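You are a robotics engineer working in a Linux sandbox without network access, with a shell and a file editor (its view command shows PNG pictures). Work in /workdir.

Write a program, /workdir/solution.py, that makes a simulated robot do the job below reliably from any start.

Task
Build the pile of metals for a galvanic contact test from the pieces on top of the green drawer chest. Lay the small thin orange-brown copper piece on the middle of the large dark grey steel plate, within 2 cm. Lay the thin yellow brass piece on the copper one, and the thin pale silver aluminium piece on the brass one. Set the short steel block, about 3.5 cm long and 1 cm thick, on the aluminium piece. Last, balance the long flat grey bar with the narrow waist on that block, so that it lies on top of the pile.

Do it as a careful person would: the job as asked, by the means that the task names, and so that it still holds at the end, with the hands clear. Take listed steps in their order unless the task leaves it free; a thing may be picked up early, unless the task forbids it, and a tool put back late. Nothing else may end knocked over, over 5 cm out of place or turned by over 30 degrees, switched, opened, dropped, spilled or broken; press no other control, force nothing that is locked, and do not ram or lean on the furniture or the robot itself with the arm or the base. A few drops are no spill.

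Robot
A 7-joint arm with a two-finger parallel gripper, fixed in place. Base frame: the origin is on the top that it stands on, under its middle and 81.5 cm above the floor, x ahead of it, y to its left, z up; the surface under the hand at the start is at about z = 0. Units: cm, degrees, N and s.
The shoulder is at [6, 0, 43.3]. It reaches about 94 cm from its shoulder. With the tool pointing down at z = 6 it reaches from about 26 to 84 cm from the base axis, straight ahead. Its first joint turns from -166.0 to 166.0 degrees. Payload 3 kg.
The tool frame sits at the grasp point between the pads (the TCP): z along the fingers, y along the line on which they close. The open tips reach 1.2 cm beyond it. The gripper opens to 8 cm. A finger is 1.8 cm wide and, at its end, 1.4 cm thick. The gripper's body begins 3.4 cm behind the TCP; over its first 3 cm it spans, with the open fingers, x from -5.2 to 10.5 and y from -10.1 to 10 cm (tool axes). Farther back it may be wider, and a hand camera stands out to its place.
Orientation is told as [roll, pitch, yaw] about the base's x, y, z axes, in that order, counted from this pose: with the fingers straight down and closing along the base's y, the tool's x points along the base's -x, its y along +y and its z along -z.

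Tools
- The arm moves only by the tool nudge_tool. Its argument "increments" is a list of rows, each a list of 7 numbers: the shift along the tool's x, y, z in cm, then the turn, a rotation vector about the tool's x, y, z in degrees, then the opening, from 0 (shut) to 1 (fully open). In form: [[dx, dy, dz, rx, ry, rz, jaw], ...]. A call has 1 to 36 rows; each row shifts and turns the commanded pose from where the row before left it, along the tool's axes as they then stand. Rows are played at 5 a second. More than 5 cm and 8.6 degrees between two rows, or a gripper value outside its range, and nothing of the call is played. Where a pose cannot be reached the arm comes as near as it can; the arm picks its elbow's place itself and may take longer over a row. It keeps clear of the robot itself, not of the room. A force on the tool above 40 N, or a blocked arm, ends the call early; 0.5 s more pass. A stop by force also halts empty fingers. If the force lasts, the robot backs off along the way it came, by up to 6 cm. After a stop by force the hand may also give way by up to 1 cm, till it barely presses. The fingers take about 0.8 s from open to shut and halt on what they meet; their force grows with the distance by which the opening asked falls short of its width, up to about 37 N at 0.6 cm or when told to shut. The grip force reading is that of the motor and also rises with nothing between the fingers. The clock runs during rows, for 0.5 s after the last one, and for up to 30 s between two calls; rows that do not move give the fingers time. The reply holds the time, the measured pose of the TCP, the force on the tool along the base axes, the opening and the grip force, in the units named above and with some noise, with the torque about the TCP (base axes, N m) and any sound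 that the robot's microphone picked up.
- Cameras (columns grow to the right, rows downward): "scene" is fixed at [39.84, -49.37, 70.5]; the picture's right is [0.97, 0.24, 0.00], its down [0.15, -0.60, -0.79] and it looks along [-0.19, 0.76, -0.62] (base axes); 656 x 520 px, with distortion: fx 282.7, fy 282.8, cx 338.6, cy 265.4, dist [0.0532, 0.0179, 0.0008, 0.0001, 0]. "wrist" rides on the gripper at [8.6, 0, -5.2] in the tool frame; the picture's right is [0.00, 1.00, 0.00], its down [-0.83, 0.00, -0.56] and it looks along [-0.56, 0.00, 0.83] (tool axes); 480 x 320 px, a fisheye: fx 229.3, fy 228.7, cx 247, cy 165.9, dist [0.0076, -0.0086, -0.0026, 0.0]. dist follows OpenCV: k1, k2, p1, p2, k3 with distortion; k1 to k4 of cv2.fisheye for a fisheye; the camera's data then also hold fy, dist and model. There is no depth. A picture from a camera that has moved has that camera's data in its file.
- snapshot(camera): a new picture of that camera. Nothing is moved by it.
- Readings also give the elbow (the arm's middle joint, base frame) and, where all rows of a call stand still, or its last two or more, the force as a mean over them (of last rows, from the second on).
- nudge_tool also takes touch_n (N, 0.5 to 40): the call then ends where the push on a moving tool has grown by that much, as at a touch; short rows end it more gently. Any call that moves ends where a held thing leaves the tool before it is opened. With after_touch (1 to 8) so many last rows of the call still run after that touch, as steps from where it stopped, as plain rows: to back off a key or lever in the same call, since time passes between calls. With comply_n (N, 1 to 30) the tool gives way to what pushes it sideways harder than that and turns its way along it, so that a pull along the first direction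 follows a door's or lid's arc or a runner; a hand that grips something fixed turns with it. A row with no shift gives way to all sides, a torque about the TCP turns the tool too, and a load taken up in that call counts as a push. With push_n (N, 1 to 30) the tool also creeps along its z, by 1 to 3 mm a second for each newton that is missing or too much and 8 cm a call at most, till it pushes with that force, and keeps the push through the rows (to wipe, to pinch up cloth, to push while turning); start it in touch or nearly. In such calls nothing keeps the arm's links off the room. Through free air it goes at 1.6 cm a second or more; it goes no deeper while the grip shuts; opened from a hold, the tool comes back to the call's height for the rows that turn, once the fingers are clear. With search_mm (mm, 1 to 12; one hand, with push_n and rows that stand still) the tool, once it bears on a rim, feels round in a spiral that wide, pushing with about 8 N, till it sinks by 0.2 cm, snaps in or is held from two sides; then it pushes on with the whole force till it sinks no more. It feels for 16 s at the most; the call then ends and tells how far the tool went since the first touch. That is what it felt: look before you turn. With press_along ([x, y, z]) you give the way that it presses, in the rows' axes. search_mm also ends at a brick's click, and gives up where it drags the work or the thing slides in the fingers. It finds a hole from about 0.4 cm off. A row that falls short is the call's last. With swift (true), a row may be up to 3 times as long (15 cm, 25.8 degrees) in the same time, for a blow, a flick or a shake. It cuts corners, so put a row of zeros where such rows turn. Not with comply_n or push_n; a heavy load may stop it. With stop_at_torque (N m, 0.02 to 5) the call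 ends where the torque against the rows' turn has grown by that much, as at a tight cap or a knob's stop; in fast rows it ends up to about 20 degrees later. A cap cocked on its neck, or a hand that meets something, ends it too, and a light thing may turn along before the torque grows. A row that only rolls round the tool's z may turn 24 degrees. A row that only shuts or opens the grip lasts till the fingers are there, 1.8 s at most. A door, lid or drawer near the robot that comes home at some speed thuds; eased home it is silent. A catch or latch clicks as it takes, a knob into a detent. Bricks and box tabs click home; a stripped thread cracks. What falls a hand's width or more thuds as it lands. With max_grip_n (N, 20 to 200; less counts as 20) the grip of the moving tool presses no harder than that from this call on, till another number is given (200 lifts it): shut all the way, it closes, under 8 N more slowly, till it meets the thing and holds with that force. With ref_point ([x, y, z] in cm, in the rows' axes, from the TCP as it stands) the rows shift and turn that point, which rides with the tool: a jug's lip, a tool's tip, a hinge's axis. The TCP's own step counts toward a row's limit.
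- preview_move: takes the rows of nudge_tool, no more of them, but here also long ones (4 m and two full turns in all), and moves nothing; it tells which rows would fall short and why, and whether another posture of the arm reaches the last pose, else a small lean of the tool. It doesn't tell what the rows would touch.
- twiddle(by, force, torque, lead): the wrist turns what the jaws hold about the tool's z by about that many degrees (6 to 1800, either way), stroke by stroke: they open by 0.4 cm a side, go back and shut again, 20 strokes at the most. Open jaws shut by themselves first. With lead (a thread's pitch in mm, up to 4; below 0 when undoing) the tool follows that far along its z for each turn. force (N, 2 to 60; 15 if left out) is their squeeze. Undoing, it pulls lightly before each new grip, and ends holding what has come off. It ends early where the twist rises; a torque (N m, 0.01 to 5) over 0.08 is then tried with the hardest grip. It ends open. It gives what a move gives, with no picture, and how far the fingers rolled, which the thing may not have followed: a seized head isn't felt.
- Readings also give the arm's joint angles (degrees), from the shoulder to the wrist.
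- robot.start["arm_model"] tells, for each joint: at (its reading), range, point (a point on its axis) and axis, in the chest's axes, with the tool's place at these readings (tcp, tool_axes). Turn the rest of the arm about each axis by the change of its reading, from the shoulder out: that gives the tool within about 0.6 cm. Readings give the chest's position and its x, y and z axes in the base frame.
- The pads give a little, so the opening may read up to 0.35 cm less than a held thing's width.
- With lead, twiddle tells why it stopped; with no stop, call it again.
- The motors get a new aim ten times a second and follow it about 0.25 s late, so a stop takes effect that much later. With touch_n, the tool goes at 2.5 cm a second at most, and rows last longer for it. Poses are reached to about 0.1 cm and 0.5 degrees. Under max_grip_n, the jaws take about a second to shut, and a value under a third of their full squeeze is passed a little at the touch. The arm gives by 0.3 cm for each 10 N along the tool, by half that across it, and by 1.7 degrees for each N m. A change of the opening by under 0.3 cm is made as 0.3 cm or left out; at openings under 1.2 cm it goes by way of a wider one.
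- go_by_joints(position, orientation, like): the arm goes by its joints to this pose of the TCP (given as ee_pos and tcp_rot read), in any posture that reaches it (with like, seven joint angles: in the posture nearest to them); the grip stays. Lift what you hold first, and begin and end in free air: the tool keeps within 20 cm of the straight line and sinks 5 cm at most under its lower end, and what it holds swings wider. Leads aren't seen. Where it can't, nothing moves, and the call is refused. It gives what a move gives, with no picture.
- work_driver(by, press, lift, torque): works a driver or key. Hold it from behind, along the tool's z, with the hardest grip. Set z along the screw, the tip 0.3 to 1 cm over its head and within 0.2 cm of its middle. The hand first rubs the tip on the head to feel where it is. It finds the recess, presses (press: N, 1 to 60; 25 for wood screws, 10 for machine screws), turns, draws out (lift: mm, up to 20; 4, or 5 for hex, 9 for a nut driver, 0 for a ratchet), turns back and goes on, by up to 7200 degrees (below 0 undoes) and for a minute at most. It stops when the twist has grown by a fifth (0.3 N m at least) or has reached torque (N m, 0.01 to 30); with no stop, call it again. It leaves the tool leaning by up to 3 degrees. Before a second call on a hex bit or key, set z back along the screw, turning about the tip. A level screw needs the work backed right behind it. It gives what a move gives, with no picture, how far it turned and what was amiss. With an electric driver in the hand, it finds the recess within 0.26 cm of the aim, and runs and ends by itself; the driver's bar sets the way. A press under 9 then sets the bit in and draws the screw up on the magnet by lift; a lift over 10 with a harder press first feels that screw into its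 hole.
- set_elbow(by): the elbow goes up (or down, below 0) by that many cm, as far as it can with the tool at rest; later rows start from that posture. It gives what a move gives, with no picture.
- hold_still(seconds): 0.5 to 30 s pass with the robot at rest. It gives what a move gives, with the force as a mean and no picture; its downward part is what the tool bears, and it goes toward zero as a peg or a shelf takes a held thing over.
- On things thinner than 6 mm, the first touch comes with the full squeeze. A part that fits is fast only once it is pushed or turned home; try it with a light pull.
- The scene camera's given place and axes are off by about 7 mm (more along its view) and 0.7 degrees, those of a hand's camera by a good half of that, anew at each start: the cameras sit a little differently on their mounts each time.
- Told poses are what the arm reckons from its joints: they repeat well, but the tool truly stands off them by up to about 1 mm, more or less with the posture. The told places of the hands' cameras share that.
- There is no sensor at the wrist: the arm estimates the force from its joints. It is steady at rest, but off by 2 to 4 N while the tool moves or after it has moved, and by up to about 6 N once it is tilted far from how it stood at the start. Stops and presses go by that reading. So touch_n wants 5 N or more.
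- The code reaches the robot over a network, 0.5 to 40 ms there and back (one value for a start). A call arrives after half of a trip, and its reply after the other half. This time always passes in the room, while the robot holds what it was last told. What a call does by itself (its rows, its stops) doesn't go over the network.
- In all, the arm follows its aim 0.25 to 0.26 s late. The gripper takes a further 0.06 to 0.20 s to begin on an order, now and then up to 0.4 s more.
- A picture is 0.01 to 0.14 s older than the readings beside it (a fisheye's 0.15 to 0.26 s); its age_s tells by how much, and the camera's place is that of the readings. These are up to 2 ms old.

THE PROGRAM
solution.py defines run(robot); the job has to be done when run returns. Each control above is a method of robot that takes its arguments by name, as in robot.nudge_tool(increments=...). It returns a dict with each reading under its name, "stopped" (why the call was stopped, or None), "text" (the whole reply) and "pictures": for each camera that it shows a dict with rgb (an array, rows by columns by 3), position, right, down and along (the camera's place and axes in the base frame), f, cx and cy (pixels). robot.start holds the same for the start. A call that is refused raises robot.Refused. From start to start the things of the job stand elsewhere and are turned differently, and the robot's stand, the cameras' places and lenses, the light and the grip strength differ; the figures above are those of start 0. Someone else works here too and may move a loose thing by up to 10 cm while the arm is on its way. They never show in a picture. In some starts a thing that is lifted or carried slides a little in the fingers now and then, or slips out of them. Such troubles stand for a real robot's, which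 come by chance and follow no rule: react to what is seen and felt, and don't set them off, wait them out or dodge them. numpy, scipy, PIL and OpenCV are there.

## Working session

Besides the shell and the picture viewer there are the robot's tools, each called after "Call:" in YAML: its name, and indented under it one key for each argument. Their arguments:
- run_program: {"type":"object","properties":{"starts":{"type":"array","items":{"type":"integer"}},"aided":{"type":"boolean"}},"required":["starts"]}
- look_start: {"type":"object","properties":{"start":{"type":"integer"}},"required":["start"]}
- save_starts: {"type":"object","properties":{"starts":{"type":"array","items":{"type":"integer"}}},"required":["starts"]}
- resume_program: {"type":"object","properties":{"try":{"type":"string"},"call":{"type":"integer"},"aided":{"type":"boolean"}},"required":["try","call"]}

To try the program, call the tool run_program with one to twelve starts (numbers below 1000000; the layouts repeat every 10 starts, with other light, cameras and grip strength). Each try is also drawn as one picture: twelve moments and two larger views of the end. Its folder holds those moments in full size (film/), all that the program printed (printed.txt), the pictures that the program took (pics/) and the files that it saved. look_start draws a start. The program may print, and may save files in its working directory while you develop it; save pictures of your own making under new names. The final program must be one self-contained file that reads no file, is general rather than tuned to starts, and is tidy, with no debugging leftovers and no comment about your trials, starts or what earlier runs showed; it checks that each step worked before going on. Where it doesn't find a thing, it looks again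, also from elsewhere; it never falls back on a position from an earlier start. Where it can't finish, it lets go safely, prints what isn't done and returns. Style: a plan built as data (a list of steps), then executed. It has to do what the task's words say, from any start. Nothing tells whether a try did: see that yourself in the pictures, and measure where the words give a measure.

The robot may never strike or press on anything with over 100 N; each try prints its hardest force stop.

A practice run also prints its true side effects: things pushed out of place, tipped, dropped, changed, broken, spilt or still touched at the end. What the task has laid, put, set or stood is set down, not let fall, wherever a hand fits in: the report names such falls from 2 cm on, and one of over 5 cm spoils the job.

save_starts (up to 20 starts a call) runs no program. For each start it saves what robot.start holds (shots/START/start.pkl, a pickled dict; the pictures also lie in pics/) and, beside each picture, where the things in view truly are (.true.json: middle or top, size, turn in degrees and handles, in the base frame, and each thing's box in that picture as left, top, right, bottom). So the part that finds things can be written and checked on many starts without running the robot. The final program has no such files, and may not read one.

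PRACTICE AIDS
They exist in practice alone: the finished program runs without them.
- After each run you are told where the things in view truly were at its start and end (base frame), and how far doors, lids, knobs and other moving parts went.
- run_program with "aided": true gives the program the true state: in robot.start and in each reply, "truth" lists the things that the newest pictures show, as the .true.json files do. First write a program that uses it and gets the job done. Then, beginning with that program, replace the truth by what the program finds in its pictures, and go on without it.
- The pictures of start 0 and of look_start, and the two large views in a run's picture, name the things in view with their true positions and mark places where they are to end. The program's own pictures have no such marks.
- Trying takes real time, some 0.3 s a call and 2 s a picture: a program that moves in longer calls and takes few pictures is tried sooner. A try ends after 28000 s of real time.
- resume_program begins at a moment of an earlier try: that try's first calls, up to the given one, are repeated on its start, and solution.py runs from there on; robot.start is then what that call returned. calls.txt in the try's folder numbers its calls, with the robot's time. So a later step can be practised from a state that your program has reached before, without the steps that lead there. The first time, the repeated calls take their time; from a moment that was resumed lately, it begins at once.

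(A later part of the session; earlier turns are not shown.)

```bash
cd /workdir; ls runs; grep -v -E "snapshot|SEARCH|STOCK" runs/009_start0/log.txt | cut -c1-230 | sed -n 1,140p
```

```text
002_start1
003_start1
004_start0
004_start1
004_start3
004_start4
004_start5
004_start6
004_start7
004_start8
004_start9
005_start1
006_start1
007_start1
008_start1
009_start0
009_start3
009_start4
TOP Top(yaw=np.float64(45.011353322324595), far=np.float64(79.75), right=np.float64(-17.75), left=np.float64(22.75), wall=inf)
1 nudge 3  [30.02, 33.49, 23.99] [0.0, 0.1, 0.1] F [0.0, -0.1, -0.7] w 7.99 0.0 [60, -1, -6, 154, 0, 27, 54] wall inf  t 1.3  
2 nudge 2  [29.98, 33.52, 23.97] [0.0, 0.0, 0.0] F [0.0, -0.2, -0.7] w 7.99 0.0 [60, -1, -6, 154, 0, 27, 55] wall inf  t 2.2  
3 go_by 0  [30.09, 33.62, 23.98] [0.0, -0.1, -35.0] F [-0.4, -0.5, -0.3] w 7.99 0.0 [58, -1, -4, 154, 0, 27, 90] wall inf  t 3.8  
4 nudge 3  [24.36, 39.25, 24.03] [0.0, -0.1, -35.1] F [0.4, -0.9, 0.3] w 7.99 0.1 [63, 2, 2, 150, 0, 28, 100] wall inf  t 5.1  
7 nudge 5  [37.0, 51.81, 23.97] [-0.2, 0.2, -40.9] F [-0.1, -0.5, 0.2] w 7.99 0.1 [56, 24, 4, 116, -2, 40, 101] wall inf  t 7.7  
10 nudge 12  [41.31, 44.93, 24.09] [-0.1, -0.1, 45.0] F [-0.9, -0.3, 0.7] w 7.99 0.1 [36, 20, 16, 123, -9, 38, 13] wall inf  t 11.6  
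13 nudge 4  [30.08, 33.46, 24.02] [0.1, 0.1, 44.8] F [0.1, -0.2, -0.3] w 7.99 0.1 [34, -1, 20, 154, 1, 27, 8] wall inf  t 14.2  
16 nudge 13  [35.7, 27.98, 24.02] [-0.1, -0.4, 135.5] F [-1.0, -0.9, 0.4] w 7.99 0.2 [31, -2, 13, 155, 2, 27, -94] wall inf  t 18.4  
   miss [-0.    0.04  0.02  0.49 -0.4 ]
19 nudge 5  [46.86, 41.88, 23.94] [0.2, 0.4, 134.8] F [-0.2, -1.0, 0.0] w 7.99 0.1 [34, 22, 12, 120, -8, 39, -84] wall inf  t 21.1  
22 nudge 13  [38.77, 42.36, 24.0] [-0.2, 0.3, -134.6] F [0.2, -0.6, 0.6] w 7.99 0.0 [22, 17, 29, 130, -14, 35, -163] wall inf  t 25.3  
25 nudge 4  [28.85, 32.39, 24.03] [0.2, 0.3, -134.8] F [0.1, -0.9, -0.9] w 7.99 0.0 [20, -4, 36, 157, 5, 26, -174] wall inf  t 27.7  
CALIB [ 0.01  0.05  0.44 -0.06  0.08 -0.09] Top(yaw=np.float64(45.011353322324595), far=np.float64(84.25), right=np.float64(-18.18284165449459), left=np.float64(25.81715834550541), wall=np.float64(30.367158345505405))
HOLD copper piece Hold(angle=0, tilt=-8, offset=np.complex128(-0.32116765817070336+0j), height=np.float64(1.3630908767910217), opening=np.float64(4.5)) [0. 0. 3. 0. 0.]
28 nudge 1  [29.04, 34.52, 24.0] [0.3, 0.0, -134.9] F [-0.5, -0.8, -0.9] w 7.99 0.0 [20, -1, 37, 154, 1, 28, -169] wall 15.4  t 37.8  
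29 nudge 2  [29.03, 34.5, 23.99] [0.2, 0.0, -134.8] F [-0.5, -0.9, -1.1] w 7.99 0.1 [20, -1, 37, 154, 1, 27, -170] wall 15.4  t 38.8  
30 go_by 0  [29.1, 34.55, 24.0] [0.1, 0.1, 135.5] F [-0.6, -0.2, 0.1] w 7.99 0.0 [53, -1, 4, 153, 0, 28, -79] wall 15.5  t 41.6  
31 nudge 2  [33.89, 34.86, 21.22] [0.2, 0.0, 135.6] F [0.5, -0.1, -0.7] w 7.99 0.0 [55, 8, -4, 148, 1, 25, -85] wall 17.7  t 42.6  
32 nudge 2  [38.62, 35.18, 18.53] [-0.3, -0.1, 135.2] F [-0.5, 0.0, 0.0] w 7.99 0.0 [51, 16, -4, 141, 3, 22, -90] wall 20.0  t 43.6  
33 nudge 2  [43.39, 35.62, 15.79] [0.2, 0.1, 135.4] F [-0.7, -1.2, -1.0] w 7.99 0.0 [47, 24, -3, 133, 3, 23, -94] wall 22.5  t 44.5  
34 nudge 2  [48.08, 35.89, 13.0] [-0.2, 0.0, 135.9] F [0.5, -0.6, 0.5] w 7.99 0.0 [43, 32, -2, 125, 4, 23, -98] wall 25.1  t 45.4  
35 nudge 3  [48.22, 35.91, 7.51] [-0.1, 0.0, 135.3] F [0.6, -0.3, 0.9] w 7.99 0.1 [43, 40, -2, 121, 5, 18, -99] wall 25.1  t 46.5  
   FIT copper (48.12 35.84 y135.0 z0.00) score 0.91 orange moved 0.06 err(0.02 -0.06 y0.0 z0.00)
HOLD copper piece Hold(angle=0, tilt=-8, offset=np.complex128(-0.32116765817070336+0j), height=np.float64(1.3630908767910217), opening=np.float64(4.5)) [0. 0. 3. 0. 0.]
38 nudge 2  [48.22, 35.87, 7.51] [-0.1, 0.0, 135.3] F [0.7, -0.2, 0.7] w 4.49 0.1 [43, 40, -2, 122, 5, 18, -99] wall 25.1  t 49.9  
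   TRUTH moved copper (48.10 35.90 y-45.0 z0.00) -> copper (48.60 29.90 y-44.0 z0.00) [0.0, 0.3]
39 nudge 2  [47.92, 36.1, 4.44] [0.0, -7.8, 135.0] F [0.2, 0.0, 0.0] w 4.49 0.1 [33, 45, 7, 119, 9, 18, -106] wall 26.7  t 51.0  
   TRUTH moved copper (48.60 29.90 y-44.0 z0.00) -> copper (48.90 26.30 y-45.0 z0.00) [0.0, 0.3]
40 nudge 4  [47.78, 36.07, 1.76] [0.0, -7.8, 135.0] F [0.3, -1.1, 0.0] w 4.49 0.1 [33, 49, 7, 117, 9, 16, -106] wall 26.6  t 52.3  
41 nudge 9 touch [47.79, 36.07, 1.36] [0.0, -7.8, 135.0] F [-0.5, -0.9, 1.6] w 4.52 0.1 [32, 50, 7, 116, 9, 15, -106] wall 26.7  t 54.3 stopped in row 8: the force on the tool changed by as much as was asked; th 
42 nudge 1  [47.79, 36.06, 1.45] [0.0, -7.8, 135.0] F [-0.1, -0.3, 0.4] w 4.49 0.1 [32, 50, 7, 116, 9, 15, -106] wall 26.6  t 55.1  
43 nudge 2  [47.79, 36.08, 1.45] [0.2, -8.0, 135.0] F [1.3, -0.3, -0.1] w 0.0 25.5 [32, 50, 7, 116, 9, 16, -106] wall 26.7  t 56.4  
44 nudge 2  [47.79, 36.08, 1.44] [0.2, -8.0, 135.0] F [1.2, -0.5, 0.0] w 4.46 0.1 [32, 50, 7, 116, 9, 16, -106] wall 26.7  t 57.9  
45 nudge 4  [47.89, 36.03, 4.37] [-0.1, -8.4, 135.0] F [0.0, -0.3, -0.6] w 4.46 0.1 [31, 46, 8, 119, 9, 17, -106] wall 26.9  t 59.2  
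PRINT Looking again: the fingers did not close on the copper piece.
46 nudge 3  [47.83, 36.01, 12.98] [-0.1, -8.4, 135.0] F [-0.5, -0.5, -1.0] w 4.46 0.1 [30, 33, 9, 124, 8, 25, -104] wall 27.1  t 60.4  
47 nudge 2  [43.19, 35.73, 15.81] [0.0, -6.0, 134.9] F [0.7, 0.1, -0.9] w 4.46 0.0 [36, 24, 7, 133, 8, 23, -100] wall 23.7  t 61.3  
   miss [ 0.04  0.09  0.08 -0.1   0.3 ]
48 nudge 2  [38.41, 35.26, 18.46] [0.0, -4.4, 134.8] F [0.7, -0.2, -0.9] w 4.46 0.0 [39, 16, 7, 141, 6, 23, -94] wall 20.7  t 62.2  
49 nudge 2  [33.79, 34.9, 21.24] [0.0, -1.8, 135.1] F [0.2, -1.0, -0.2] w 4.46 0.2 [44, 8, 8, 148, 2, 24, -86] wall 18.1  t 63.2  
50 nudge 2  [29.21, 34.48, 24.0] [-0.2, -0.3, 135.1] F [0.2, 0.1, -0.6] w 4.46 0.0 [46, -1, 10, 154, 1, 27, -80] wall 15.6  t 64.1  
51 nudge 2  [29.22, 34.5, 24.02] [0.1, 0.0, 135.1] F [0.6, -1.3, 0.2] w 7.95 0.1 [46, -1, 10, 153, 0, 28, -79] wall 15.6  t 65.4  
52 go_by 0  [29.13, 34.57, 24.03] [-0.2, 0.1, -29.9] F [-0.5, -1.2, 0.3] w 7.95 0.0 [42, -1, 14, 153, 0, 28, 86] wall 15.5  t 70.0  
53 nudge 2  [26.27, 37.33, 22.5] [0.1, -0.3, -30.0] F [-0.7, -0.9, -0.2] w 7.95 0.0 [45, 3, 16, 152, -3, 25, 94] wall 12.9  t 71.0  
54 nudge 2  [23.44, 40.19, 20.97] [0.1, 0.2, -30.0] F [-0.7, -1.0, 1.0] w 7.95 0.2 [48, 8, 18, 149, -5, 23, 100] wall 10.3  t 71.9  
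57 nudge 2  [27.44, 44.18, 20.99] [-0.1, 0.3, -30.1] F [-1.2, -0.5, 0.1] w 7.95 0.0 [47, 14, 16, 139, -8, 28, 100] wall 10.2  t 73.9  
58 nudge 2  [31.28, 48.0, 21.02] [-0.1, 0.1, -30.0] F [0.2, -0.5, 0.2] w 7.95 0.1 [47, 20, 14, 129, -9, 32, 99] wall 10.0  t 74.8  
59 nudge 2  [35.29, 52.01, 21.01] [0.0, 0.0, -30.0] F [-0.9, -0.4, 1.2] w 7.95 0.0 [47, 27, 13, 117, -10, 37, 98] wall 9.7  t 75.7  
60 nudge 2  [39.15, 55.98, 20.99] [-0.1, 0.0, -30.0] F [0.3, -0.6, 0.4] w 7.95 0.1 [48, 35, 12, 104, -10, 42, 96] wall 9.3  t 76.6  
63 nudge 4  [40.23, 54.1, 21.02] [0.3, -0.1, -7.2] F [-0.3, -0.6, 0.3] w 7.95 0.0 [42, 34, 16, 107, -14, 41, 74] wall 11.5  t 79.0  
64 nudge 3  [41.17, 52.34, 21.05] [-0.2, 0.0, 14.8] F [0.0, -0.6, 0.6] w 7.95 0.1 [37, 33, 20, 109, -17, 41, 52] wall 13.4  t 80.2  
65 nudge 4  [42.23, 50.45, 20.96] [0.1, -0.1, 37.8] F [-0.1, -0.4, -0.1] w 7.95 0.1 [31, 33, 24, 111, -20, 40, 29] wall 15.7  t 81.5  
66 nudge 3  [43.21, 48.69, 20.95] [0.1, -0.1, 59.9] F [-0.6, 0.3, 0.7] w 7.95 0.0 [26, 32, 28, 113, -23, 40, 8] wall 17.7  t 82.6  
69 nudge 2  [39.71, 45.09, 21.01] [0.0, -0.2, 59.6] F [-0.1, -0.1, 0.5] w 7.95 0.2 [23, 26, 29, 124, -22, 35, 8] wall 17.8  t 84.6  
70 nudge 2  [36.13, 41.61, 21.0] [-0.3, 0.1, 60.1] F [-0.9, 0.4, -0.4] w 7.95 0.0 [21, 19, 31, 134, -20, 31, 8] wall 17.7  t 85.5  
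71 nudge 2  [32.7, 38.15, 21.04] [0.3, 0.1, 59.7] F [-0.3, -1.3, -0.4] w 7.95 0.0 [18, 13, 34, 144, -16, 27, 6] wall 17.5  t 86.5  
72 nudge 2  [29.07, 34.41, 21.01] [0.0, -0.2, 60.1] F [-1.0, -0.3, 0.4] w 7.95 0.1 [16, 6, 38, 154, -9, 22, 2] wall 16.8  t 87.4  
75 nudge 3  [30.52, 33.07, 20.97] [0.1, 0.0, 82.7] F [-0.9, -0.3, -0.6] w 7.95 0.0 [12, 5, 39, 154, -9, 22, -23] wall 18.3  t 89.6  
76 nudge 3  [31.91, 31.72, 21.0] [0.2, -0.1, 105.1] F [-1.1, 0.5, -0.1] w 7.95 0.0 [8, 5, 41, 154, -8, 22, -49] wall 19.7  t 90.7  
77 nudge 3  [33.39, 30.31, 21.07] [-0.3, 0.3, 127.6] F [-1.3, -0.4, -0.1] w 7.95 0.2 [5, 4, 41, 155, -9, 22, -73] wall 21.2  t 91.8  
78 nudge 3  [34.75, 28.79, 20.98] [0.1, 0.0, 149.9] F [-0.3, 0.6, -0.1] w 7.95 0.0 [1, 5, 42, 155, -8, 22, -99] wall 22.8  t 93.0  
81 nudge 2  [38.35, 33.14, 20.96] [0.3, 0.1, 149.7] F [-0.3, -0.2, 0.5] w 7.95 0.0 [2, 14, 40, 144, -20, 27, -89] wall 23.8  t 95.0  
82 nudge 2  [41.92, 37.46, 21.04] [-0.1, -0.3, 150.2] F [-0.4, -0.5, -0.2] w 7.95 0.0 [7, 22, 38, 133, -24, 32, -87] wall 24.0  t 95.9  
83 nudge 2  [45.52, 41.7, 21.04] [-0.1, 0.3, 149.8] F [-0.7, -0.4, -0.5] w 7.95 0.0 [12, 29, 35, 121, -27, 38, -85] wall 23.7  t 96.8  
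84 nudge 2  [49.08, 45.99, 20.96] [0.2, -0.1, 149.8] F [-1.1, -0.6, -0.5] w 7.95 0.1 [16, 37, 33, 108, -28, 44, -85] wall 23.1  t 97.7  
87 nudge 4  [46.85, 45.83, 21.01] [-0.1, 0.2, 172.7] F [0.0, -0.6, -0.7] w 7.95 0.1 [12, 36, 38, 112, -32, 43, -104] wall 22.4  t 100.1  
88 nudge 3  [44.53, 45.77, 20.99] [0.0, -0.1, -165.0] F [0.6, -1.0, -0.5] w 7.95 0.0 [9, 36, 42, 115, -35, 43, -122] wall 21.7  t 101.2  
89 nudge 3  [42.42, 45.69, 21.01] [0.1, 0.1, -142.8] F [0.0, -0.1, -0.7] w 7.95 0.0 [6, 36, 47, 118, -39, 43, -140] wall 21.0  t 102.4  
90 nudge 4  [40.12, 45.53, 21.04] [-0.3, 0.1, -119.8] F [0.6, -1.3, -2.0] w 7.95 0.0 [2, 37, 51, 121, -43, 43, -159] wall 20.5  t 103.7  
93 nudge 2  [35.93, 41.27, 20.99] [0.4, 0.1, -120.1] F [1.2, -0.1, -0.7] w 7.95 0.0 [-4, 29, 55, 133, -42, 37, -157] wall 20.7  t 105.7  
94 nudge 2  [31.74, 37.11, 21.04] [-0.3, 0.1, -120.0] F [-0.3, 0.3, 0.0] w 7.95 0.1 [-13, 22, 62, 145, -39, 31, -158] wall 20.8  t 106.6  
95 nudge 2  [27.51, 32.91, 21.04] [0.0, -0.2, -120.0] F [-0.5, 0.1, -0.5] w 7.95 0.0 [-28, 13, 78, 156, -32, 25, -160] wall 20.1  t 107.5  
HOLD copper piece Hold(angle=0, tilt=-16, offset=np.complex128(-0.1360841531979105+0j), height=np.float64(1.449650740158198), opening=np.float64(4.5)) [0. 0. 3. 0. 0.]
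98 nudge 1  [29.12, 34.54, 24.07] [-0.1, 0.2, -119.9] F [0.5, -0.7, -0.5] w 7.95 0.0 [-39, 14, 91, 152, -28, 31, -164] wall 19.4  t 117.7  
99 nudge 2  [29.12, 34.53, 24.04] [0.0, 0.2, -119.9] F [0.5, -0.7, -0.4] w 7.95 0.1 [-39, 14, 91, 152, -28, 30, -164] wall 19.4  t 118.6  
100 go_by 0  [29.09, 34.57, 23.99] [0.1, 0.1, 135.1] F [0.7, -1.3, -0.1] w 7.95 0.0 [41, -1, 15, 153, 0, 28, -79] wall 15.5  t 122.0  
101 nudge 2  [33.17, 32.82, 21.75] [0.2, 0.0, 135.2] F [-0.9, -0.2, -0.5] w 7.95 0.0 [38, 5, 12, 152, -2, 24, -83] wall 18.9  t 123.1  
102 nudge 2  [37.01, 31.22, 19.6] [-0.2, -0.1, 135.0] F [-1.2, -0.4, -0.2] w 7.95 0.2 [35, 10, 9, 149, -4, 21, -87] wall 22.2  t 124.0  
103 nudge 2  [41.09, 29.55, 17.39] [-0.2, -0.1, 135.0] F [0.0, 0.1, 0.0] w 7.95 0.1 [32, 16, 7, 145, -6, 19, -91] wall 25.6  t 125.0  
104 nudge 2  [44.94, 27.88, 15.24] [0.1, 0.3, 135.0] F [-1.2, -0.4, 0.1] w 7.95 0.1 [29, 21, 6, 140, -7, 19, -94] wall 29.0  t 125.9  
105 nudge 2  [49.02, 26.16, 13.04] [-0.1, -0.1, 134.9] F [-1.0, -0.3, -1.5] w 7.95 0.2 [25, 27, 5, 135, -8, 18, -98] wall 32.5  t 126.8  
106 nudge 3  [49.0, 26.3, 7.5] [-0.2, 0.0, 134.9] F [-1.1, -1.2, 0.0] w 7.95 0.1 [26, 36, 4, 131, -10, 12, -96] wall 32.7  t 127.9  
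   FIT copper (48.96 26.20 y135.0 z0.00) score 0.89 orange moved 0.05 err(0.06 -0.10 y0.0 z0.00)
HOLD copper piece Hold(angle=0, tilt=-16, offset=np.complex128(-0.1360841531979105+0j), height=np.float64(1.449650740158198), opening=np.float64(4.5)) [0. 0. 3. 0. 0.]
109 nudge 2  [48.98, 26.28, 7.52] [-0.2, 0.0, 134.9] F [-1.2, -1.2, -0.1] w 4.46 0.0 [26, 36, 4, 132, -10, 12, -96] wall 32.7  t 133.4  
110 nudge 2  [48.93, 26.27, 13.04] [0.5, 0.2, 134.9] F [-0.7, -0.7, -0.6] w 4.46 0.1 [26, 27, 4, 134, -7, 19, -98] wall 32.1  t 134.4  
111 nudge 3  [48.97, 26.39, 12.98] [-0.2, -16.0, 135.2] F [0.0, -0.7, 0.0] w 4.46 0.0 [5, 30, 22, 131, 9, 26, -119] wall 36.3  t 135.5  
112 nudge 5  [48.89, 26.27, 4.43] [-0.2, -16.0, 135.2] F [0.8, -0.1, -0.1] w 4.46 0.1 [8, 44, 19, 126, 6, 18, -119] wall 36.4  t 137.0  
113 nudge 4  [48.77, 26.31, 1.93] [0.2, -16.3, 135.1] F [0.5, 0.2, -0.4] w 4.46 0.1 [8, 48, 18, 124, 5, 16, -119] wall 36.4  t 138.4  
114 nudge 10 touch [48.79, 26.33, 1.45] [0.2, -16.2, 134.6] F [0.1, -0.9, 1.0] w 4.46 0.5 [8, 49, 18, 124, 5, 16, -118] wall 36.4  t 140.4 stopped in row 8: the force on the tool changed by as much as was asked; th 
115 nudge 1  [48.77, 26.32, 1.56] [-0.3, -16.0, 134.7] F [0.2, -0.4, 0.7] w 4.46 0.1 [8, 49, 18, 124, 5, 15, -118] wall 36.3  t 141.1  
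   TRUTH moved copper (48.90 26.30 y-45.0 z0.00) -> copper (48.90 26.20 y-45.0 z0.00) [0.0, 0.3]
116 nudge 2  [48.77, 26.32, 1.55] [-0.2, -16.0, 134.7] F [-0.1, -0.4, 0.7] w 2.38 37.1 [8, 49, 18, 124, 5, 15, -118] wall 36.2  t 142.4  
117 nudge 2  [48.86, 26.29, 1.88] [0.2, -16.2, 135.1] F [0.5, -1.3, -0.6] w 2.38 37.2 [8, 48, 18, 124, 5, 16, -119] wall 36.5  t 143.4  
118 nudge 4  [48.87, 26.33, 4.48] [-0.3, -15.9, 135.2] F [1.2, -0.3, -0.8] w 0.0 27.5 [7, 44, 19, 126, 5, 17, -118] wall 36.4  t 144.6 stopped in row 4: the held thing left the tool; the commanded pose is now t 
PRINT Looking again: stopped in row 4: the held thing left the tool; the commanded pose is now the measured one.
119 nudge 3  [48.84, 26.23, 12.99] [-0.2, -15.9, 135.2] F [-0.1, 0.1, -0.7] w 0.0 27.4 [3, 31, 24, 132, 7, 25, -117] wall 36.5  t 145.7  
120 nudge 4  [37.0, 31.23, 19.65] [0.1, -6.1, 135.3] F [0.1, -0.6, -0.5] w 0.0 28.0 [17, 11, 26, 149, 3, 22, -96] wall 23.1  t 147.1  
121 nudge 2  [33.13, 32.91, 21.77] [0.0, -3.6, 135.2] F [0.3, -1.0, -0.8] w 0.0 28.5 [20, 5, 29, 152, 3, 24, -89] wall 19.3  t 148.1  
   miss [ 0.07  0.04 -0.03  0.   -0.42]
122 nudge 2  [29.07, 34.52, 24.06] [-0.1, 0.1, 135.0] F [0.5, -1.1, -1.0] w 0.0 28.4 [24, -1, 32, 154, 1, 27, -79] wall 15.4  t 149.0  
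123 nudge 2  [29.08, 34.52, 24.05] [-0.1, 0.1, 135.1] F [0.4, -1.2, -1.1] w 7.99 0.1 [24, -1, 32, 154, 1, 27, -80] wall 15.4  t 150.8  
124 go_by 0  [29.11, 34.49, 24.02] [-0.2, 0.1, -33.5] F [-1.2, -1.0, -0.7] w 7.99 0.1 [22, -1, 34, 153, 2, 28, 89] wall 15.4  t 155.4  
125 nudge 2  [26.24, 37.35, 25.01] [0.2, -0.3, -33.5] F [0.5, -1.3, -0.8] w 7.99 0.0 [25, -2, 37, 152, 1, 29, 94] wall 12.3  t 156.4  
126 nudge 2  [23.44, 40.16, 25.99] [-0.2, 0.1, -33.6] F [-0.3, -0.7, -0.5] w 7.99 0.0 [27, -1, 40, 149, 1, 32, 99] wall 9.3  t 157.3  
129 nudge 2  [27.5, 44.11, 25.98] [0.2, 0.0, -35.4] F [-1.0, -1.2, -0.2] w 7.99 0.1 [27, 8, 37, 139, -9, 34, 106] wall 10.4  t 159.3  
130 nudge 2  [31.25, 48.03, 26.0] [-0.1, 0.3, -36.7] F [-1.4, -0.9, -1.3] w 7.99 0.0 [28, 16, 34, 128, -14, 39, 109] wall 10.6  t 160.2  
131 nudge 2  [35.25, 51.98, 26.03] [-0.3, 0.3, -39.0] F [-1.1, -2.2, 0.1] w 7.99 0.1 [31, 24, 30, 116, -17, 44, 111] wall 10.7  t 161.1  
132 nudge 2  [39.31, 55.92, 26.02] [0.2, -0.3, -40.8] F [-1.0, -0.5, 0.2] w 7.99 0.1 [35, 32, 27, 104, -20, 49, 112] wall 10.5  t 162.1  
   miss [ 0.12  0.    0.02 -0.11 -0.3 ]
135 nudge 4  [40.56, 53.48, 25.95] [0.2, -0.1, -17.1] F [-0.5, 0.1, -0.4] w 7.99 0.2 [28, 31, 31, 107, -21, 48, 88] wall 13.0  t 164.5  
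136 nudge 4  [41.9, 51.11, 26.07] [-0.2, 0.0, 6.2] F [0.0, 0.0, 0.1] w 7.99 0.0 [21, 31, 37, 109, -25, 48, 64] wall 15.6  t 165.8  
137 nudge 4  [43.26, 48.7, 26.01] [0.2, -0.1, 29.9] F [-0.2, -0.7, -0.8] w 7.99 0.0 [14, 30, 41, 112, -27, 47, 40] wall 18.2  t 167.1  
140 nudge 2  [39.86, 45.11, 25.98] [-0.3, 0.0, 30.3] F [-0.4, -0.6, -0.2] w 7.99 0.1 [10, 23, 43, 123, -24, 42, 39] wall 18.1  t 169.2  
   miss [ 0.14 -0.05 -0.03  0.52  0.07]
141 nudge 2  [36.07, 41.61, 26.02] [0.3, -0.2, 29.7] F [-0.5, -0.7, -0.4] w 7.99 0.1 [6, 14, 48, 134, -18, 37, 37] wall 17.5  t 170.2  
142 nudge 2  [32.71, 38.11, 26.03] [-0.2, -0.1, 29.7] F [-0.1, 0.4, -0.2] w 7.99 0.0 [2, 5, 52, 144, -8, 33, 31] wall 16.3  t 171.1  
143 nudge 2  [29.09, 34.54, 26.04] [0.1, 0.2, 30.3] F [0.5, -0.6, -0.2] w 7.99 0.1 [4, -7, 54, 153, 11, 32, 18] wall 14.3  t 172.1  
146 nudge 3  [30.49, 33.08, 26.01] [0.2, 0.3, 52.6] F [-0.7, 0.1, -0.8] w 7.99 0.1 [6, -7, 49, 154, 10, 32, -7] wall 16.0  t 174.3  
147 nudge 4  [32.01, 31.75, 26.05] [-0.3, 0.3, 75.3] F [-1.0, 0.0, 0.6] w 7.99 0.2 [8, -7, 45, 154, 8, 31, -31] wall 17.6  t 175.8  
148 nudge 3  [33.3, 30.3, 25.97] [-0.1, -0.2, 97.5] F [-1.3, 0.7, -0.8] w 7.99 0.1 [10, -7, 40, 155, 9, 31, -56] wall 19.2  t 176.9  
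149 nudge 4  [34.75, 28.85, 25.98] [0.0, 0.2, 120.0] F [-0.7, 0.0, -0.2] w 7.99 0.1 [10, -6, 36, 155, 7, 31, -80] wall 21.0  t 178.3  
152 nudge 2  [38.41, 33.15, 25.98] [0.1, 0.2, 120.0] F [-0.4, -2.0, -1.0] w 7.99 0.1 [9, 4, 36, 144, -4, 33, -71] wall 21.8  t 180.3  
153 nudge 2  [41.93, 37.41, 25.99] [0.1, 0.2, 120.0] F [-1.0, -1.2, -0.4] w 7.99 0.0 [8, 13, 38, 133, -14, 37, -64] wall 22.5  t 181.2  
154 nudge 2  [45.45, 41.75, 26.02] [0.1, 0.2, 120.0] F [-0.8, -1.2, 0.0] w 7.99 0.0 [12, 22, 35, 121, -19, 42, -61] wall 22.6  t 182.1  
155 nudge 2  [49.09, 46.04, 26.02] [0.1, -0.2, 120.0] F [-0.2, -1.5, -0.6] w 7.99 0.0 [17, 30, 33, 108, -21, 48, -60] wall 22.4  t 183.1  
158 nudge 4  [46.86, 45.88, 26.05] [-0.3, -0.1, 142.7] F [-0.1, -0.3, 0.3] w 7.99 0.1 [13, 29, 37, 112, -24, 46, -79] wall 21.6  t 185.5  
159 nudge 3  [44.56, 45.74, 26.01] [0.0, -0.4, 165.0] F [-0.2, -0.8, -0.3] w 7.99 0.0 [10, 29, 42, 115, -26, 46, -98] wall 20.7  t 186.6  
160 nudge 4  [42.4, 45.7, 26.04] [0.1, -0.2, -172.5] F [-0.4, -1.0, -0.7] w 7.99 0.1 [6, 28, 47, 118, -29, 46, -117] wall 19.9  t 187.9  
161 nudge 4  [40.14, 45.56, 26.01] [0.1, 0.2, -150.0] F [0.5, 0.7, -0.2] w 7.99 0.1 [2, 28, 52, 122, -32, 45, -135] wall 19.0  t 189.2  
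164 nudge 2  [35.9, 41.28, 25.97] [0.0, 0.3, -150.1] F [-0.8, 0.2, 0.4] w 7.99 0.0 [-6, 18, 59, 134, -26, 39, -137] wall 18.7  t 191.2  
165 nudge 2  [31.77, 37.2, 26.09] [-0.1, -0.2, -150.2] F [-0.8, 0.5, -0.8] w 7.99 0.1 [-22, 5, 76, 146, -8, 33, -148] wall 16.6  t 192.5  
166 nudge 2  [27.56, 32.96, 26.0] [-0.1, 0.2, -149.7] F [0.2, -1.3, -1.0] w 7.99 0.0 [-4, -16, 66, 156, 28, 33, -173] wall 11.6  t 193.5  
HOLD copper piece Hold(angle=0, tilt=8, offset=np.complex128(0.32116765817070336+0j), height=np.float64(1.3630908767910217), opening=np.float64(4.5)) [0. 0. 3. 0. 0.]
169 nudge 1  [29.12, 34.48, 23.99] [0.2, -0.1, -149.8] F [-1.1, -0.8, 0.2] w 7.99 0.1 [-22, -4, 80, 153, 9, 28, -160] wall 14.5  t 202.0  
170 nudge 2  [29.14, 34.47, 23.98] [0.2, -0.1, -149.8] F [-1.2, -0.4, 0.1] w 7.99 0.1 [-22, -4, 80, 153, 9, 28, -160] wall 14.5  t 202.9  
171 go_by 0  [29.09, 34.51, 23.97] [0.1, 0.0, 134.2] F [-1.0, -0.2, -0.2] w 7.99 0.0 [38, -1, 19, 154, 1, 27, -78] wall 15.5  t 206.0  
172 nudge 2  [33.11, 32.86, 21.77] [0.1, -0.1, 134.2] F [-1.1, -0.7, -0.5] w 7.99 0.0 [34, 4, 16, 152, -3, 24, -82] wall 19.0  t 207.1  
173 nudge 2  [37.14, 31.18, 19.64] [-0.2, 0.1, 134.3] F [-0.6, -0.2, -0.7] w 7.99 0.1 [32, 10, 12, 149, -6, 21, -85] wall 22.5  t 208.0  
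```

View /workdir/runs/009_start0/film.png

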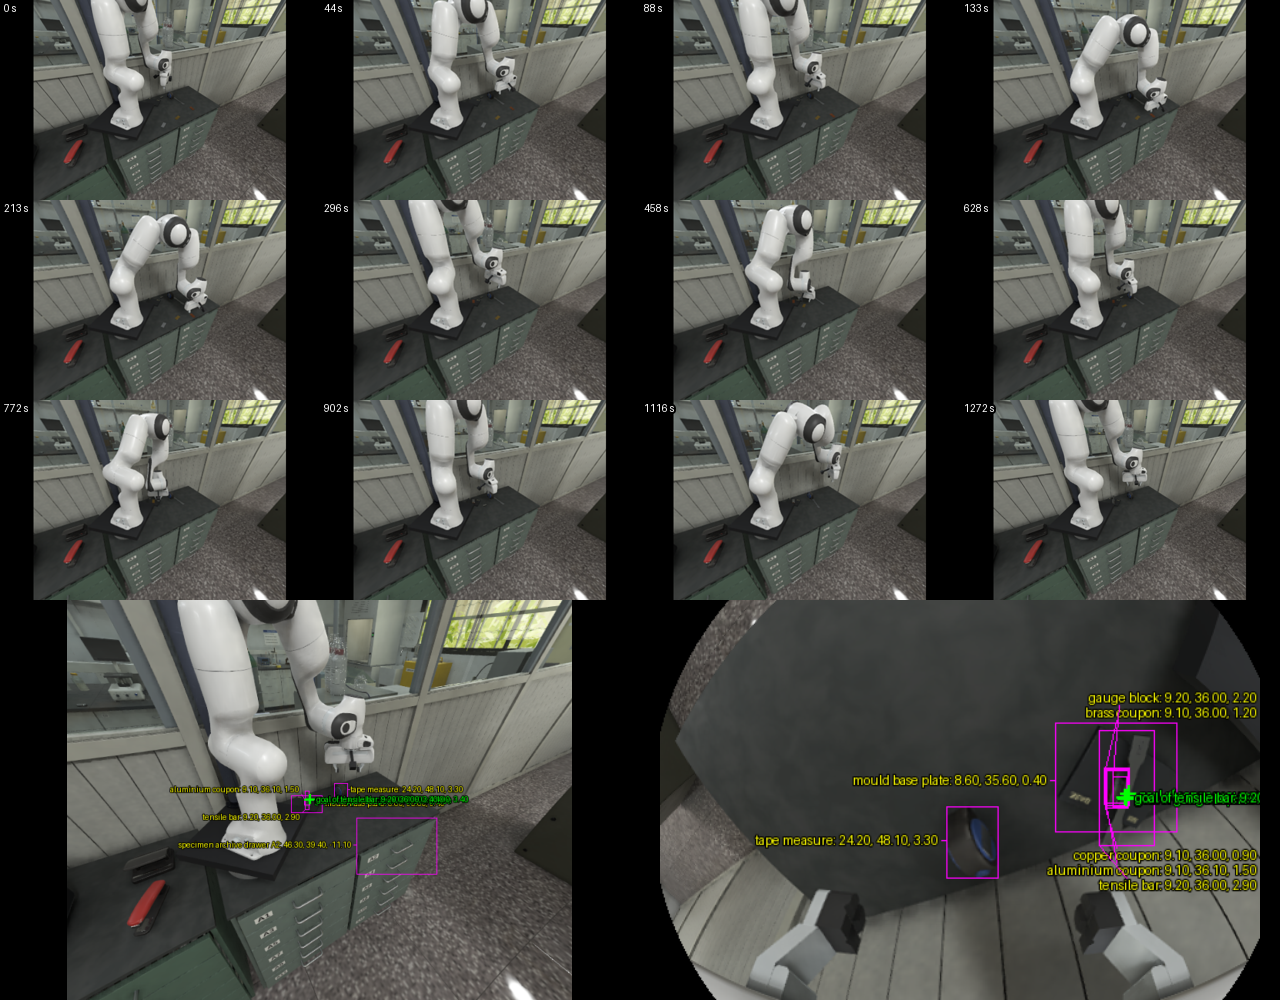

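```bash
cd /workdir; cat > dev/ev.sh <<'E'
#!/bin/bash
# compact events of a run
grep -E "PRINT|TRUTH|SET|HOLD|left the tool|leant|cpu|blocked|w (2\.[0-9]+|1\.[0-9]+) 3.*XX" /workdir/runs/$1/log.txt | sed -E 's/np\.(float64|complex128)//g; s/([0-9]\.[0-9]{2})[0-9]+/\1/g; s/\[-?[0-9]+, -?[0-9]+, -?[0-9]+, [0-9]+, -?[0-9]+, -?[0-9]+, -?[0-9]+\]//; s/; the commanded.*//; s/Hold\(//; s/height=[^,]*, //' | uniq | cut -c1-${2:-170}
E
chmod +x dev/ev.sh; dev/ev.sh 009_start0; echo; dev/ev.sh 009_start4
```

```text
HOLD copper piece angle=0, tilt=-8, offset=(-0.32+0j), opening=(4.5)) [0. 0. 3. 0. 0.]
   TRUTH moved copper (48.10 35.90 y-45.0 z0.00) -> copper (48.60 29.90 y-44.0 z0.00) [0.0, 0.3]
   TRUTH moved copper (48.60 29.90 y-44.0 z0.00) -> copper (48.90 26.30 y-45.0 z0.00) [0.0, 0.3]
PRINT Looking again: the fingers did not close on the copper piece.
HOLD copper piece angle=0, tilt=-16, offset=(-0.13+0j), opening=(4.5)) [0. 0. 3. 0. 0.]
   TRUTH moved copper (48.90 26.30 y-45.0 z0.00) -> copper (48.90 26.20 y-45.0 z0.00) [0.0, 0.3]
118 nudge 4  [48.87, 26.33, 4.48] [-0.3, -15.9, 135.2] F [1.2, -0.3, -0.8] w 0.0 27.5  wall 36.4  t 144.6 stopped in row 4: the held thing left the tool
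PRINT Looking again: stopped in row 4: the held thing left the tool
HOLD copper piece angle=0, tilt=8, offset=(0.32+0j), opening=(4.5)) [0. 0. 3. 0. 0.]
   TRUTH moved copper (49.00 26.20 y-46.0 z0.00) -> copper (48.90 26.20 y-46.0 z0.00) [0.0, 0.3]
195 nudge 3  [8.69, 35.63, 5.09] [-0.1, 8.2, 107.1] F [0.0, -0.8, -1.0] w 0.0 22.7  wall 4.2  t 234.3 stopped in row 3: the held thing left the tool
PRINT Looking again: stopped in row 3: the held thing left the tool
HOLD brass piece angle=0, tilt=8, offset=(0.32+0j), opening=(4.5)) [0. 0. 3. 0. 0.]
   TRUTH moved brass p(36.30 20.10 y-119.0 z0.00) -> brass p(36.40 20.10 y-119.0 z0.00) [0.0, 0.3]
267 nudge 6  [28.45, 26.72, 4.57] [-0.2, 8.2, 76.6] F [0.0, -1.0, 0.0] w 0.0 28.1  wall 23.5  t 315.0 stopped in row 6: the held thing left the tool
PRINT Looking again: stopped in row 6: the held thing left the tool
HOLD brass piece angle=0, tilt=8, offset=(0.32+0j), opening=(4.5)) [0. 0. 3. 0. 0.]
338 nudge 3  [20.55, 33.19, 4.73] [0.0, 8.4, 87.9] F [0.1, -1.7, -0.3] w 0.0 28.0  wall 11.6  t 393.1 stopped in row 3: the held thing left the tool
PRINT Looking again: stopped in row 3: the held thing left the tool
HOLD brass piece angle=0, tilt=-8, offset=(-0.32+0j), opening=(4.5)) [0. 0. 3. 0. 0.]
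407 nudge 3  [17.49, 35.4, 4.67] [-0.1, -7.8, 97.6] F [0.2, -1.2, -0.1] w 0.0 28.7  wall 8.5  t 470.3 stopped in row 3: the held thing left the tool
PRINT Looking again: stopped in row 3: the held thing left the tool
HOLD brass piece angle=90, tilt=0, offset=(0.62+0j), opening=(7.0)) [0. 0. 3. 0. 0.]
   TRUTH moved brass p(17.70 35.20 y-83.0 z0.00) -> brass p(17.70 35.00 y-83.0 z0.00) [0.0, 0.3]
PRINT Looking again: the brass piece needs a better grip.
SET brass p(21.78 32.84 y48.4 z0.00) angle=90, tilt=0, offset=(0.14+0.15j), opening=(7.0)) [ 21.99  32.87   1.35 138.4    0.  ]
486 nudge 12 touch [22.15, 33.1, 1.75] [0.3, 0.4, 138.4] F [-0.4, -0.5, -1.3] w 0.03 0.0  wall 13.1  t 560.1 stopped in row 8: the held thing left the tool
PRINT Looking again: the brass piece slipped out of the fingers.
HOLD brass piece angle=0, tilt=8, offset=(0.32+0j), opening=(4.5)) [0. 0. 3. 0. 0.]
SET brass p(9.09 35.93 y467.8 z1.10) angle=0, tilt=8, offset=(0.30+0.01j), opening=(4.5)) [  9.19  35.65   2.54 107.84   8.  ]
PRINT The brass piece lies on the copper piece.
HOLD aluminium piece angle=90, tilt=-16, offset=(-0.13+0j), opening=(7.0)) [0. 0. 3. 0. 0.]
   TRUTH moved alumini(26.60 9.10 y-99.0 z0.00) -> alumini(26.60 9.00 y-99.0 z0.00) [0.0, 0.3]
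595 nudge 14  [18.48, 34.57, 5.02] [-0.2, -15.9, 165.0] F [1.0, -1.9, -0.1] w 0.59 0.0  wall 8.3  t 689.9 stopped in row 14: the held thing left the tool
PRINT Looking again: stopped in row 14: the held thing left the tool
HOLD aluminium piece angle=0, tilt=0, offset=(-1.2+0j), opening=(4.5)) [0. 0. 3. 0. 0.]
SET alumini(9.06 35.93 y108.1 z1.40) angle=0, tilt=0, offset=(-1.37+0.04j), opening=(4.5)) [  8.67  37.25   2.71 108.09   0.  ]
   TRUTH moved brass p(9.10 36.00 y-72.0 z1.10) -> brass p(9.00 36.00 y-72.0 z1.10) [1.1, 1.4]
PRINT The aluminium piece lies on the brass piece.
HOLD steel block angle=105, tilt=0, offset=(0j), opening=(5.74)) [0. 0. 3. 0. 0.]
   TRUTH moved steel b(15.20 45.60 y49.0 z0.00) -> steel b(15.10 45.50 y49.0 z0.00) [0.0, 1.0]
PRINT Looking again: the steel block needs a better grip.
SET steel b(21.78 32.84 y48.5 z0.00) angle=105, tilt=0, offset=(0j), opening=(5.74)) [ 21.78  32.84   1.34 153.5    0.  ]
HOLD steel block angle=0, tilt=0, offset=(0j), opening=(3.4)) [0. 0. 3. 0. 0.]
   TRUTH moved steel b(21.70 32.90 y50.0 z0.00) -> steel b(21.80 32.90 y48.0 z0.00) [0.0, 1.0]
777 nudge 4  [21.75, 32.87, 4.28] [-0.1, 0.3, 48.5] F [-1.8, -0.2, -0.7] w 0.0 28.7  wall 14.1  t 900.2 stopped in row 4: the held thing left the tool
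PRINT Looking again: stopped in row 4: the held thing left the tool
HOLD steel block angle=0, tilt=0, offset=(0j), opening=(3.4)) [0. 0. 3. 0. 0.]
SET steel b(9.09 35.97 y108.1 z1.70) angle=0, tilt=0, offset=(-0.06+0.09j), opening=(3.4)) [  9.16  36.05   3.05 108.09   0.  ]
PRINT The steel block lies on the aluminium piece.
HOLD flat bar angle=0, tilt=0, offset=(0j), opening=(3.25)) [0. 0. 3. 0. 0.]
   TRUTH moved flat ba(34.10 44.60 y142.0 z0.00) -> flat ba(34.00 44.50 y142.0 z0.00) [0.0, 0.4]
882 nudge 3  [33.87, 41.8, 4.42] [-0.4, 0.2, 122.3] F [0.1, 0.1, 0.3] w 0.0 28.8  wall 17.4  t 1017.1 stopped in row 3: the held thing left the tool
PRINT Looking again: stopped in row 3: the held thing left the tool
HOLD flat bar angle=0, tilt=0, offset=(0j), opening=(3.25)) [0. 0. 3. 0. 0.]
   TRUTH moved flat ba(33.70 42.40 y127.0 z0.00) -> flat ba(33.60 42.40 y127.0 z0.00) [0.0, 0.4]
   TRUTH moved tape me(24.40 48.20 y144.0 z0.00) -> tape me(24.20 48.10 y141.0 z0.00) [0.0, 6.7]
951 nudge 6  [29.87, 36.49, 4.41] [0.0, 0.1, 118.9] F [-0.2, 0.2, -0.1] w 0.0 28.6  wall 18.5  t 1095.2 stopped in row 4: the held thing left the tool
PRINT Looking again: stopped in row 4: the held thing left the tool
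HOLD flat bar angle=0, tilt=0, offset=(0j), opening=(3.25)) [0. 0. 3. 0. 0.]
1020 nudge 5  [28.64, 33.69, 4.47] [-0.3, 0.1, 115.7] F [-0.4, 0.0, -0.6] w 0.0 28.5  wall 19.6  t 1172.6 stopped in row 4: the held thing left the tool
PRINT Looking again: stopped in row 4: the held thing left the tool
HOLD flat bar angle=0, tilt=0, offset=(0j), opening=(3.25)) [0. 0. 3. 0. 0.]
   TRUTH moved flat ba(30.00 36.10 y117.0 z0.00) -> flat ba(30.10 36.10 y117.0 z0.00) [0.0, 0.4]
SET flat ba(9.20 35.91 y108.1 z2.70) angle=0, tilt=0, offset=(0.06+0.01j), opening=(3.25)) [  9.24  35.86   4.06 108.09   0.  ]
   TRUTH moved brass p(9.00 36.00 y-72.0 z1.10) -> brass p(9.10 36.00 y-72.0 z1.10) [1.1, 1.4]
   TRUTH moved alumini(9.00 36.10 y-72.0 z1.40) -> alumini(9.10 36.10 y-72.0 z1.40) [1.4, 1.7]
PRINT The flat bar lies on the steel block.
cpu 121.40

HOLD copper piece angle=0, tilt=0, offset=(1.2+0j), opening=(4.5)) [0. 0. 3. 0. 0.]
   TRUTH moved copper (37.60 -11.20 y-90.0 z0.00) -> copper (37.70 -11.20 y-90.0 z0.00) [0.0, 0.3]
SET copper (43.65 20.81 y103.4 z0.80) angle=0, tilt=0, offset=(0.93+0.06j), opening=(4.5)) [ 43.93  19.91   2.14 103.39   0.  ]
PRINT The copper piece lies on the steel plate.
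HOLD brass piece angle=180, tilt=0, offset=(0j), opening=(4.5)) [0. 0. 3. 0. 0.]
   TRUTH moved brass p(29.00 -15.60 y134.0 z0.00) -> brass p(28.90 -15.70 y133.0 z0.00) [0.0, 0.3]
91 nudge 4  [28.96, -15.71, 4.17] [0.1, -0.1, -46.3] F [1.7, 0.6, 1.1] w 0.0 14.1  wall 30.5  t 115.0 stopped in row 4: the held thing left the tool
PRINT Looking again: stopped in row 4: the held thing left the tool
HOLD brass piece angle=180, tilt=0, offset=(0j), opening=(4.5)) [0. 0. 3. 0. 0.]
   TRUTH moved brass p(28.90 -15.60 y134.0 z0.00) -> brass p(28.80 -15.70 y134.0 z0.00) [0.0, 0.3]
163 nudge 13  [31.09, -0.1, 4.5] [-0.2, 0.1, 8.2] F [-0.1, 0.2, 0.3] w 0.0 14.5  wall 16.0  t 195.8 stopped in row 9: the held thing left the tool
PRINT Looking again: stopped in row 9: the held thing left the tool
HOLD brass piece angle=0, tilt=0, offset=(0j), opening=(4.5)) [0. 0. 3. 0. 0.]
   TRUTH moved brass p(30.60 -3.50 y179.0 z0.00) -> brass p(30.60 -3.60 y179.0 z0.00) [0.0, 0.7]
SET brass p(43.50 21.05 y102.9 z1.10) angle=0, tilt=0, offset=(-0.14+0.06j), opening=(4.5)) [ 43.53  21.2    2.44 102.92   0.  ]
PRINT The brass piece lies on the copper piece.
HOLD aluminium piece angle=0, tilt=-8, offset=(-0.32+0j), opening=(4.5)) [0. 0. 3. 0. 0.]
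SET alumini(43.65 20.98 y102.9 z1.40) angle=0, tilt=-8, offset=(-0.41+0.06j), opening=(4.5)) [ 43.62  21.39   2.86 102.92  -8.  ]
PRINT The aluminium piece lies on the brass piece.
HOLD steel block angle=90, tilt=-16, offset=(-0.13+0j), opening=(5.5)) [0. 0. 3. 0. 0.]
   TRUTH moved steel b(27.00 22.10 y-166.0 z0.00) -> steel b(26.90 22.10 y-166.0 z0.00) [0.0, 1.0]
SET steel b(43.76 21.05 y12.9 z1.70) angle=90, tilt=-16, offset=(-0.18+0.09j), opening=(5.5)) [ 43.81  21.25   3.22 102.92 -16.  ]
PRINT The steel block lies on the aluminium piece.
HOLD flat bar angle=0, tilt=0, offset=(1.2+0j), opening=(3.25)) [0. 0. 3. 0. 0.]
   TRUTH moved flat ba(51.50 -4.90 y161.0 z0.00) -> flat ba(51.50 -5.00 y161.0 z0.00) [0.0, 0.4]
SET flat ba(43.84 21.07 y57.5 z2.70) angle=0, tilt=0, offset=(1.15-0.01j), opening=(3.25)) [43.2  20.1   4.05 57.48  0.  ]
   TRUTH moved steel b(43.80 21.20 y-168.0 z1.70) -> steel b(43.90 21.20 y-167.0 z1.70) [1.7, 2.7]
   TRUTH moved steel b(43.90 21.20 y-167.0 z1.70) -> steel b(43.80 21.20 y-167.0 z1.70) [1.7, 2.7]
PRINT The flat bar lies on the steel block.
cpu 27.37
```

```bash
cd /workdir; for r in 009_start0 009_start3 009_start4; do ls -l --time-style=full-iso runs/$r/snap*.pkl | sed -n '1p;$p' | awk '{print $7,$9}'; ls -ld --time-style=full-iso runs/$r | awk '{print $7}'; done; grep -n "tape" runs/009_start0/log.txt | cut -c1-120 | tail -8; awk '/^94[3-9] |^95[01] /,/XXXX/' runs/009_start0/log.txt | head -16 | cut -c1-150; for r in 009_start0 009_start3 009_start4; do grep -o "wall -\?[0-9.]*" runs/$r/log.txt | sort -k2 -n | head -2; grep -c "go_by" runs/$r/log.txt; done
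```

```text
22:57:42.432023602 runs/009_start0/snap006.pkl
23:43:44.253173180 runs/009_start0/snap997.pkl
23:50:16.145295620
22:57:40.596878760 runs/009_start3/snap006.pkl
23:08:35.221203383 runs/009_start3/snap194.pkl
23:09:12.021191688
22:57:45.820828986 runs/009_start4/snap006.pkl
23:16:30.557352280 runs/009_start4/snap371.pkl
23:17:09.677211835
627:STOCK tape me(24.40 48.25 y-37.5 z0.00) err(-0.00 0.05 y-1.5 z0.00)
751:STOCK tape me(24.45 48.25 y-35.0 z0.00) err(0.05 0.05 y1.0 z0.00)
881:STOCK tape me(24.45 48.25 y-37.5 z0.00) err(0.05 0.05 y-1.5 z0.00)
958:STOCK tape me(24.40 48.25 y-35.0 z0.00) err(-0.00 0.05 y1.0 z0.00)
1079:STOCK tape me(24.40 48.25 y-35.0 z0.00) err(-0.00 0.05 y1.0 z0.00)
1106:   TRUTH moved tape me(24.40 48.20 y144.0 z0.00) -> tape me(24.20 48.10 y141.0 z0.00) [0.0, 6.7]
1160:STOCK tape me(24.25 48.05 y-40.0 z0.00) err(0.05 -0.05 y-1.0 z0.00)
1239:STOCK tape me(24.24 48.05 y-40.0 z0.00) err(0.04 -0.05 y-1.0 z0.00)
943 nudge 2  [33.76, 42.43, 10.14] [-0.2, 0.1, 127.3] F [-1.3, 0.1, -0.7] w 3.27 0.0 [42, 33, 11, 132, -22, 17, -54] wall 16.4  t 1085.0  
944 nudge 3  [33.72, 42.37, 4.29] [-0.2, 0.1, 127.4] F [-1.4, -1.5, 0.8] w 3.27 0.0 [46, 42, 7, 128, -25, 11, -52] wall 17.0  t 1086.1  
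945 nudge 4  [33.74, 42.29, 1.69] [0.3, -0.1, 127.4] F [0.6, -0.7, 0.0] w 3.27 0.1 [46, 46, 6, 125, -26, 10, -52] wall 17.2  t 1087.5  
946 nudge 10 touch [33.77, 42.4, 1.26] [-0.4, -0.4, 127.4] F [-1.6, -0.3, 1.2] w 3.27 0.2 [47, 47, 5, 125, -26, 8, -51] wall 17.3  t 1089.7 stopped in
947 nudge 1  [33.69, 42.35, 1.36] [0.3, -0.1, 127.4] F [-0.6, -1.0, -0.4] w 3.27 0.2 [47, 47, 6, 125, -26, 10, -51] wall 17.1  t 1090.4  
   TRUTH moved flat ba(33.70 42.40 y127.0 z0.00) -> flat ba(33.60 42.40 y127.0 z0.00) [0.0, 0.4]
948 nudge 2  [33.69, 42.35, 1.36] [0.3, -0.1, 127.4] F [-0.7, -0.6, -0.1] w 1.09 37.1 [47, 47, 6, 125, -26, 10, -51] wall 17.1  t 1091.7  
949 nudge 2  [33.8, 42.37, 1.68] [-0.2, -0.3, 127.0] F [0.3, -1.0, -2.1] w 1.09 36.9 [47, 47, 6, 125, -26, 9, -51] wall 17.2  t 1092.6  
950 nudge 4  [33.75, 42.25, 4.22] [0.0, 0.2, 127.0] F [0.0, -1.4, -0.9] w 1.09 36.9 [46, 42, 7, 128, -25, 12, -51] wall 17.0  t 1094.0  
   TRUTH moved tape me(24.40 48.20 y144.0 z0.00) -> tape me(24.20 48.10 y141.0 z0.00) [0.0, 6.7]
951 nudge 6  [29.87, 36.49, 4.41] [0.0, 0.1, 118.9] F [-0.2, 0.2, -0.1] w 0.0 28.6 [51, 38, 1, 140, -25, 2, -42] wall 18.5  t 1095.2 stopped in row 4:
PRINT Looking again: stopped in row 4: the held thing left the tool; the commanded pose is now the measured one.
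952 nudge 2  [29.71, 35.94, 9.26] [-0.1, 0.2, 118.8] F [-0.5, -0.8, -1.0] w 0.0 29.0 [46, 28, 6, 145, -24, 7, -44] wall 18.6  t 1096.1  
953 nudge 2  [29.41, 35.47, 14.26] [-0.1, 0.2, 118.9] F [0.0, -0.5, -0.9] w 0.0 28.3 [39, 19, 13, 149, -20, 13, -48] wall 17.9  t 1097.0  
954 nudge 2  [29.36, 35.15, 19.12] [0.2, -0.2, 118.8] F [0.7, -0.4, -0.8] w 0.0 28.6 [33, 9, 22, 152, -9, 20, -56] wall 16.7  t 1098.0  
   miss [ 0.06  0.13  0.02 -0.1  -0.23]
wall 
wall 
36
wall 
wall 
7
wall 
wall 
20
```

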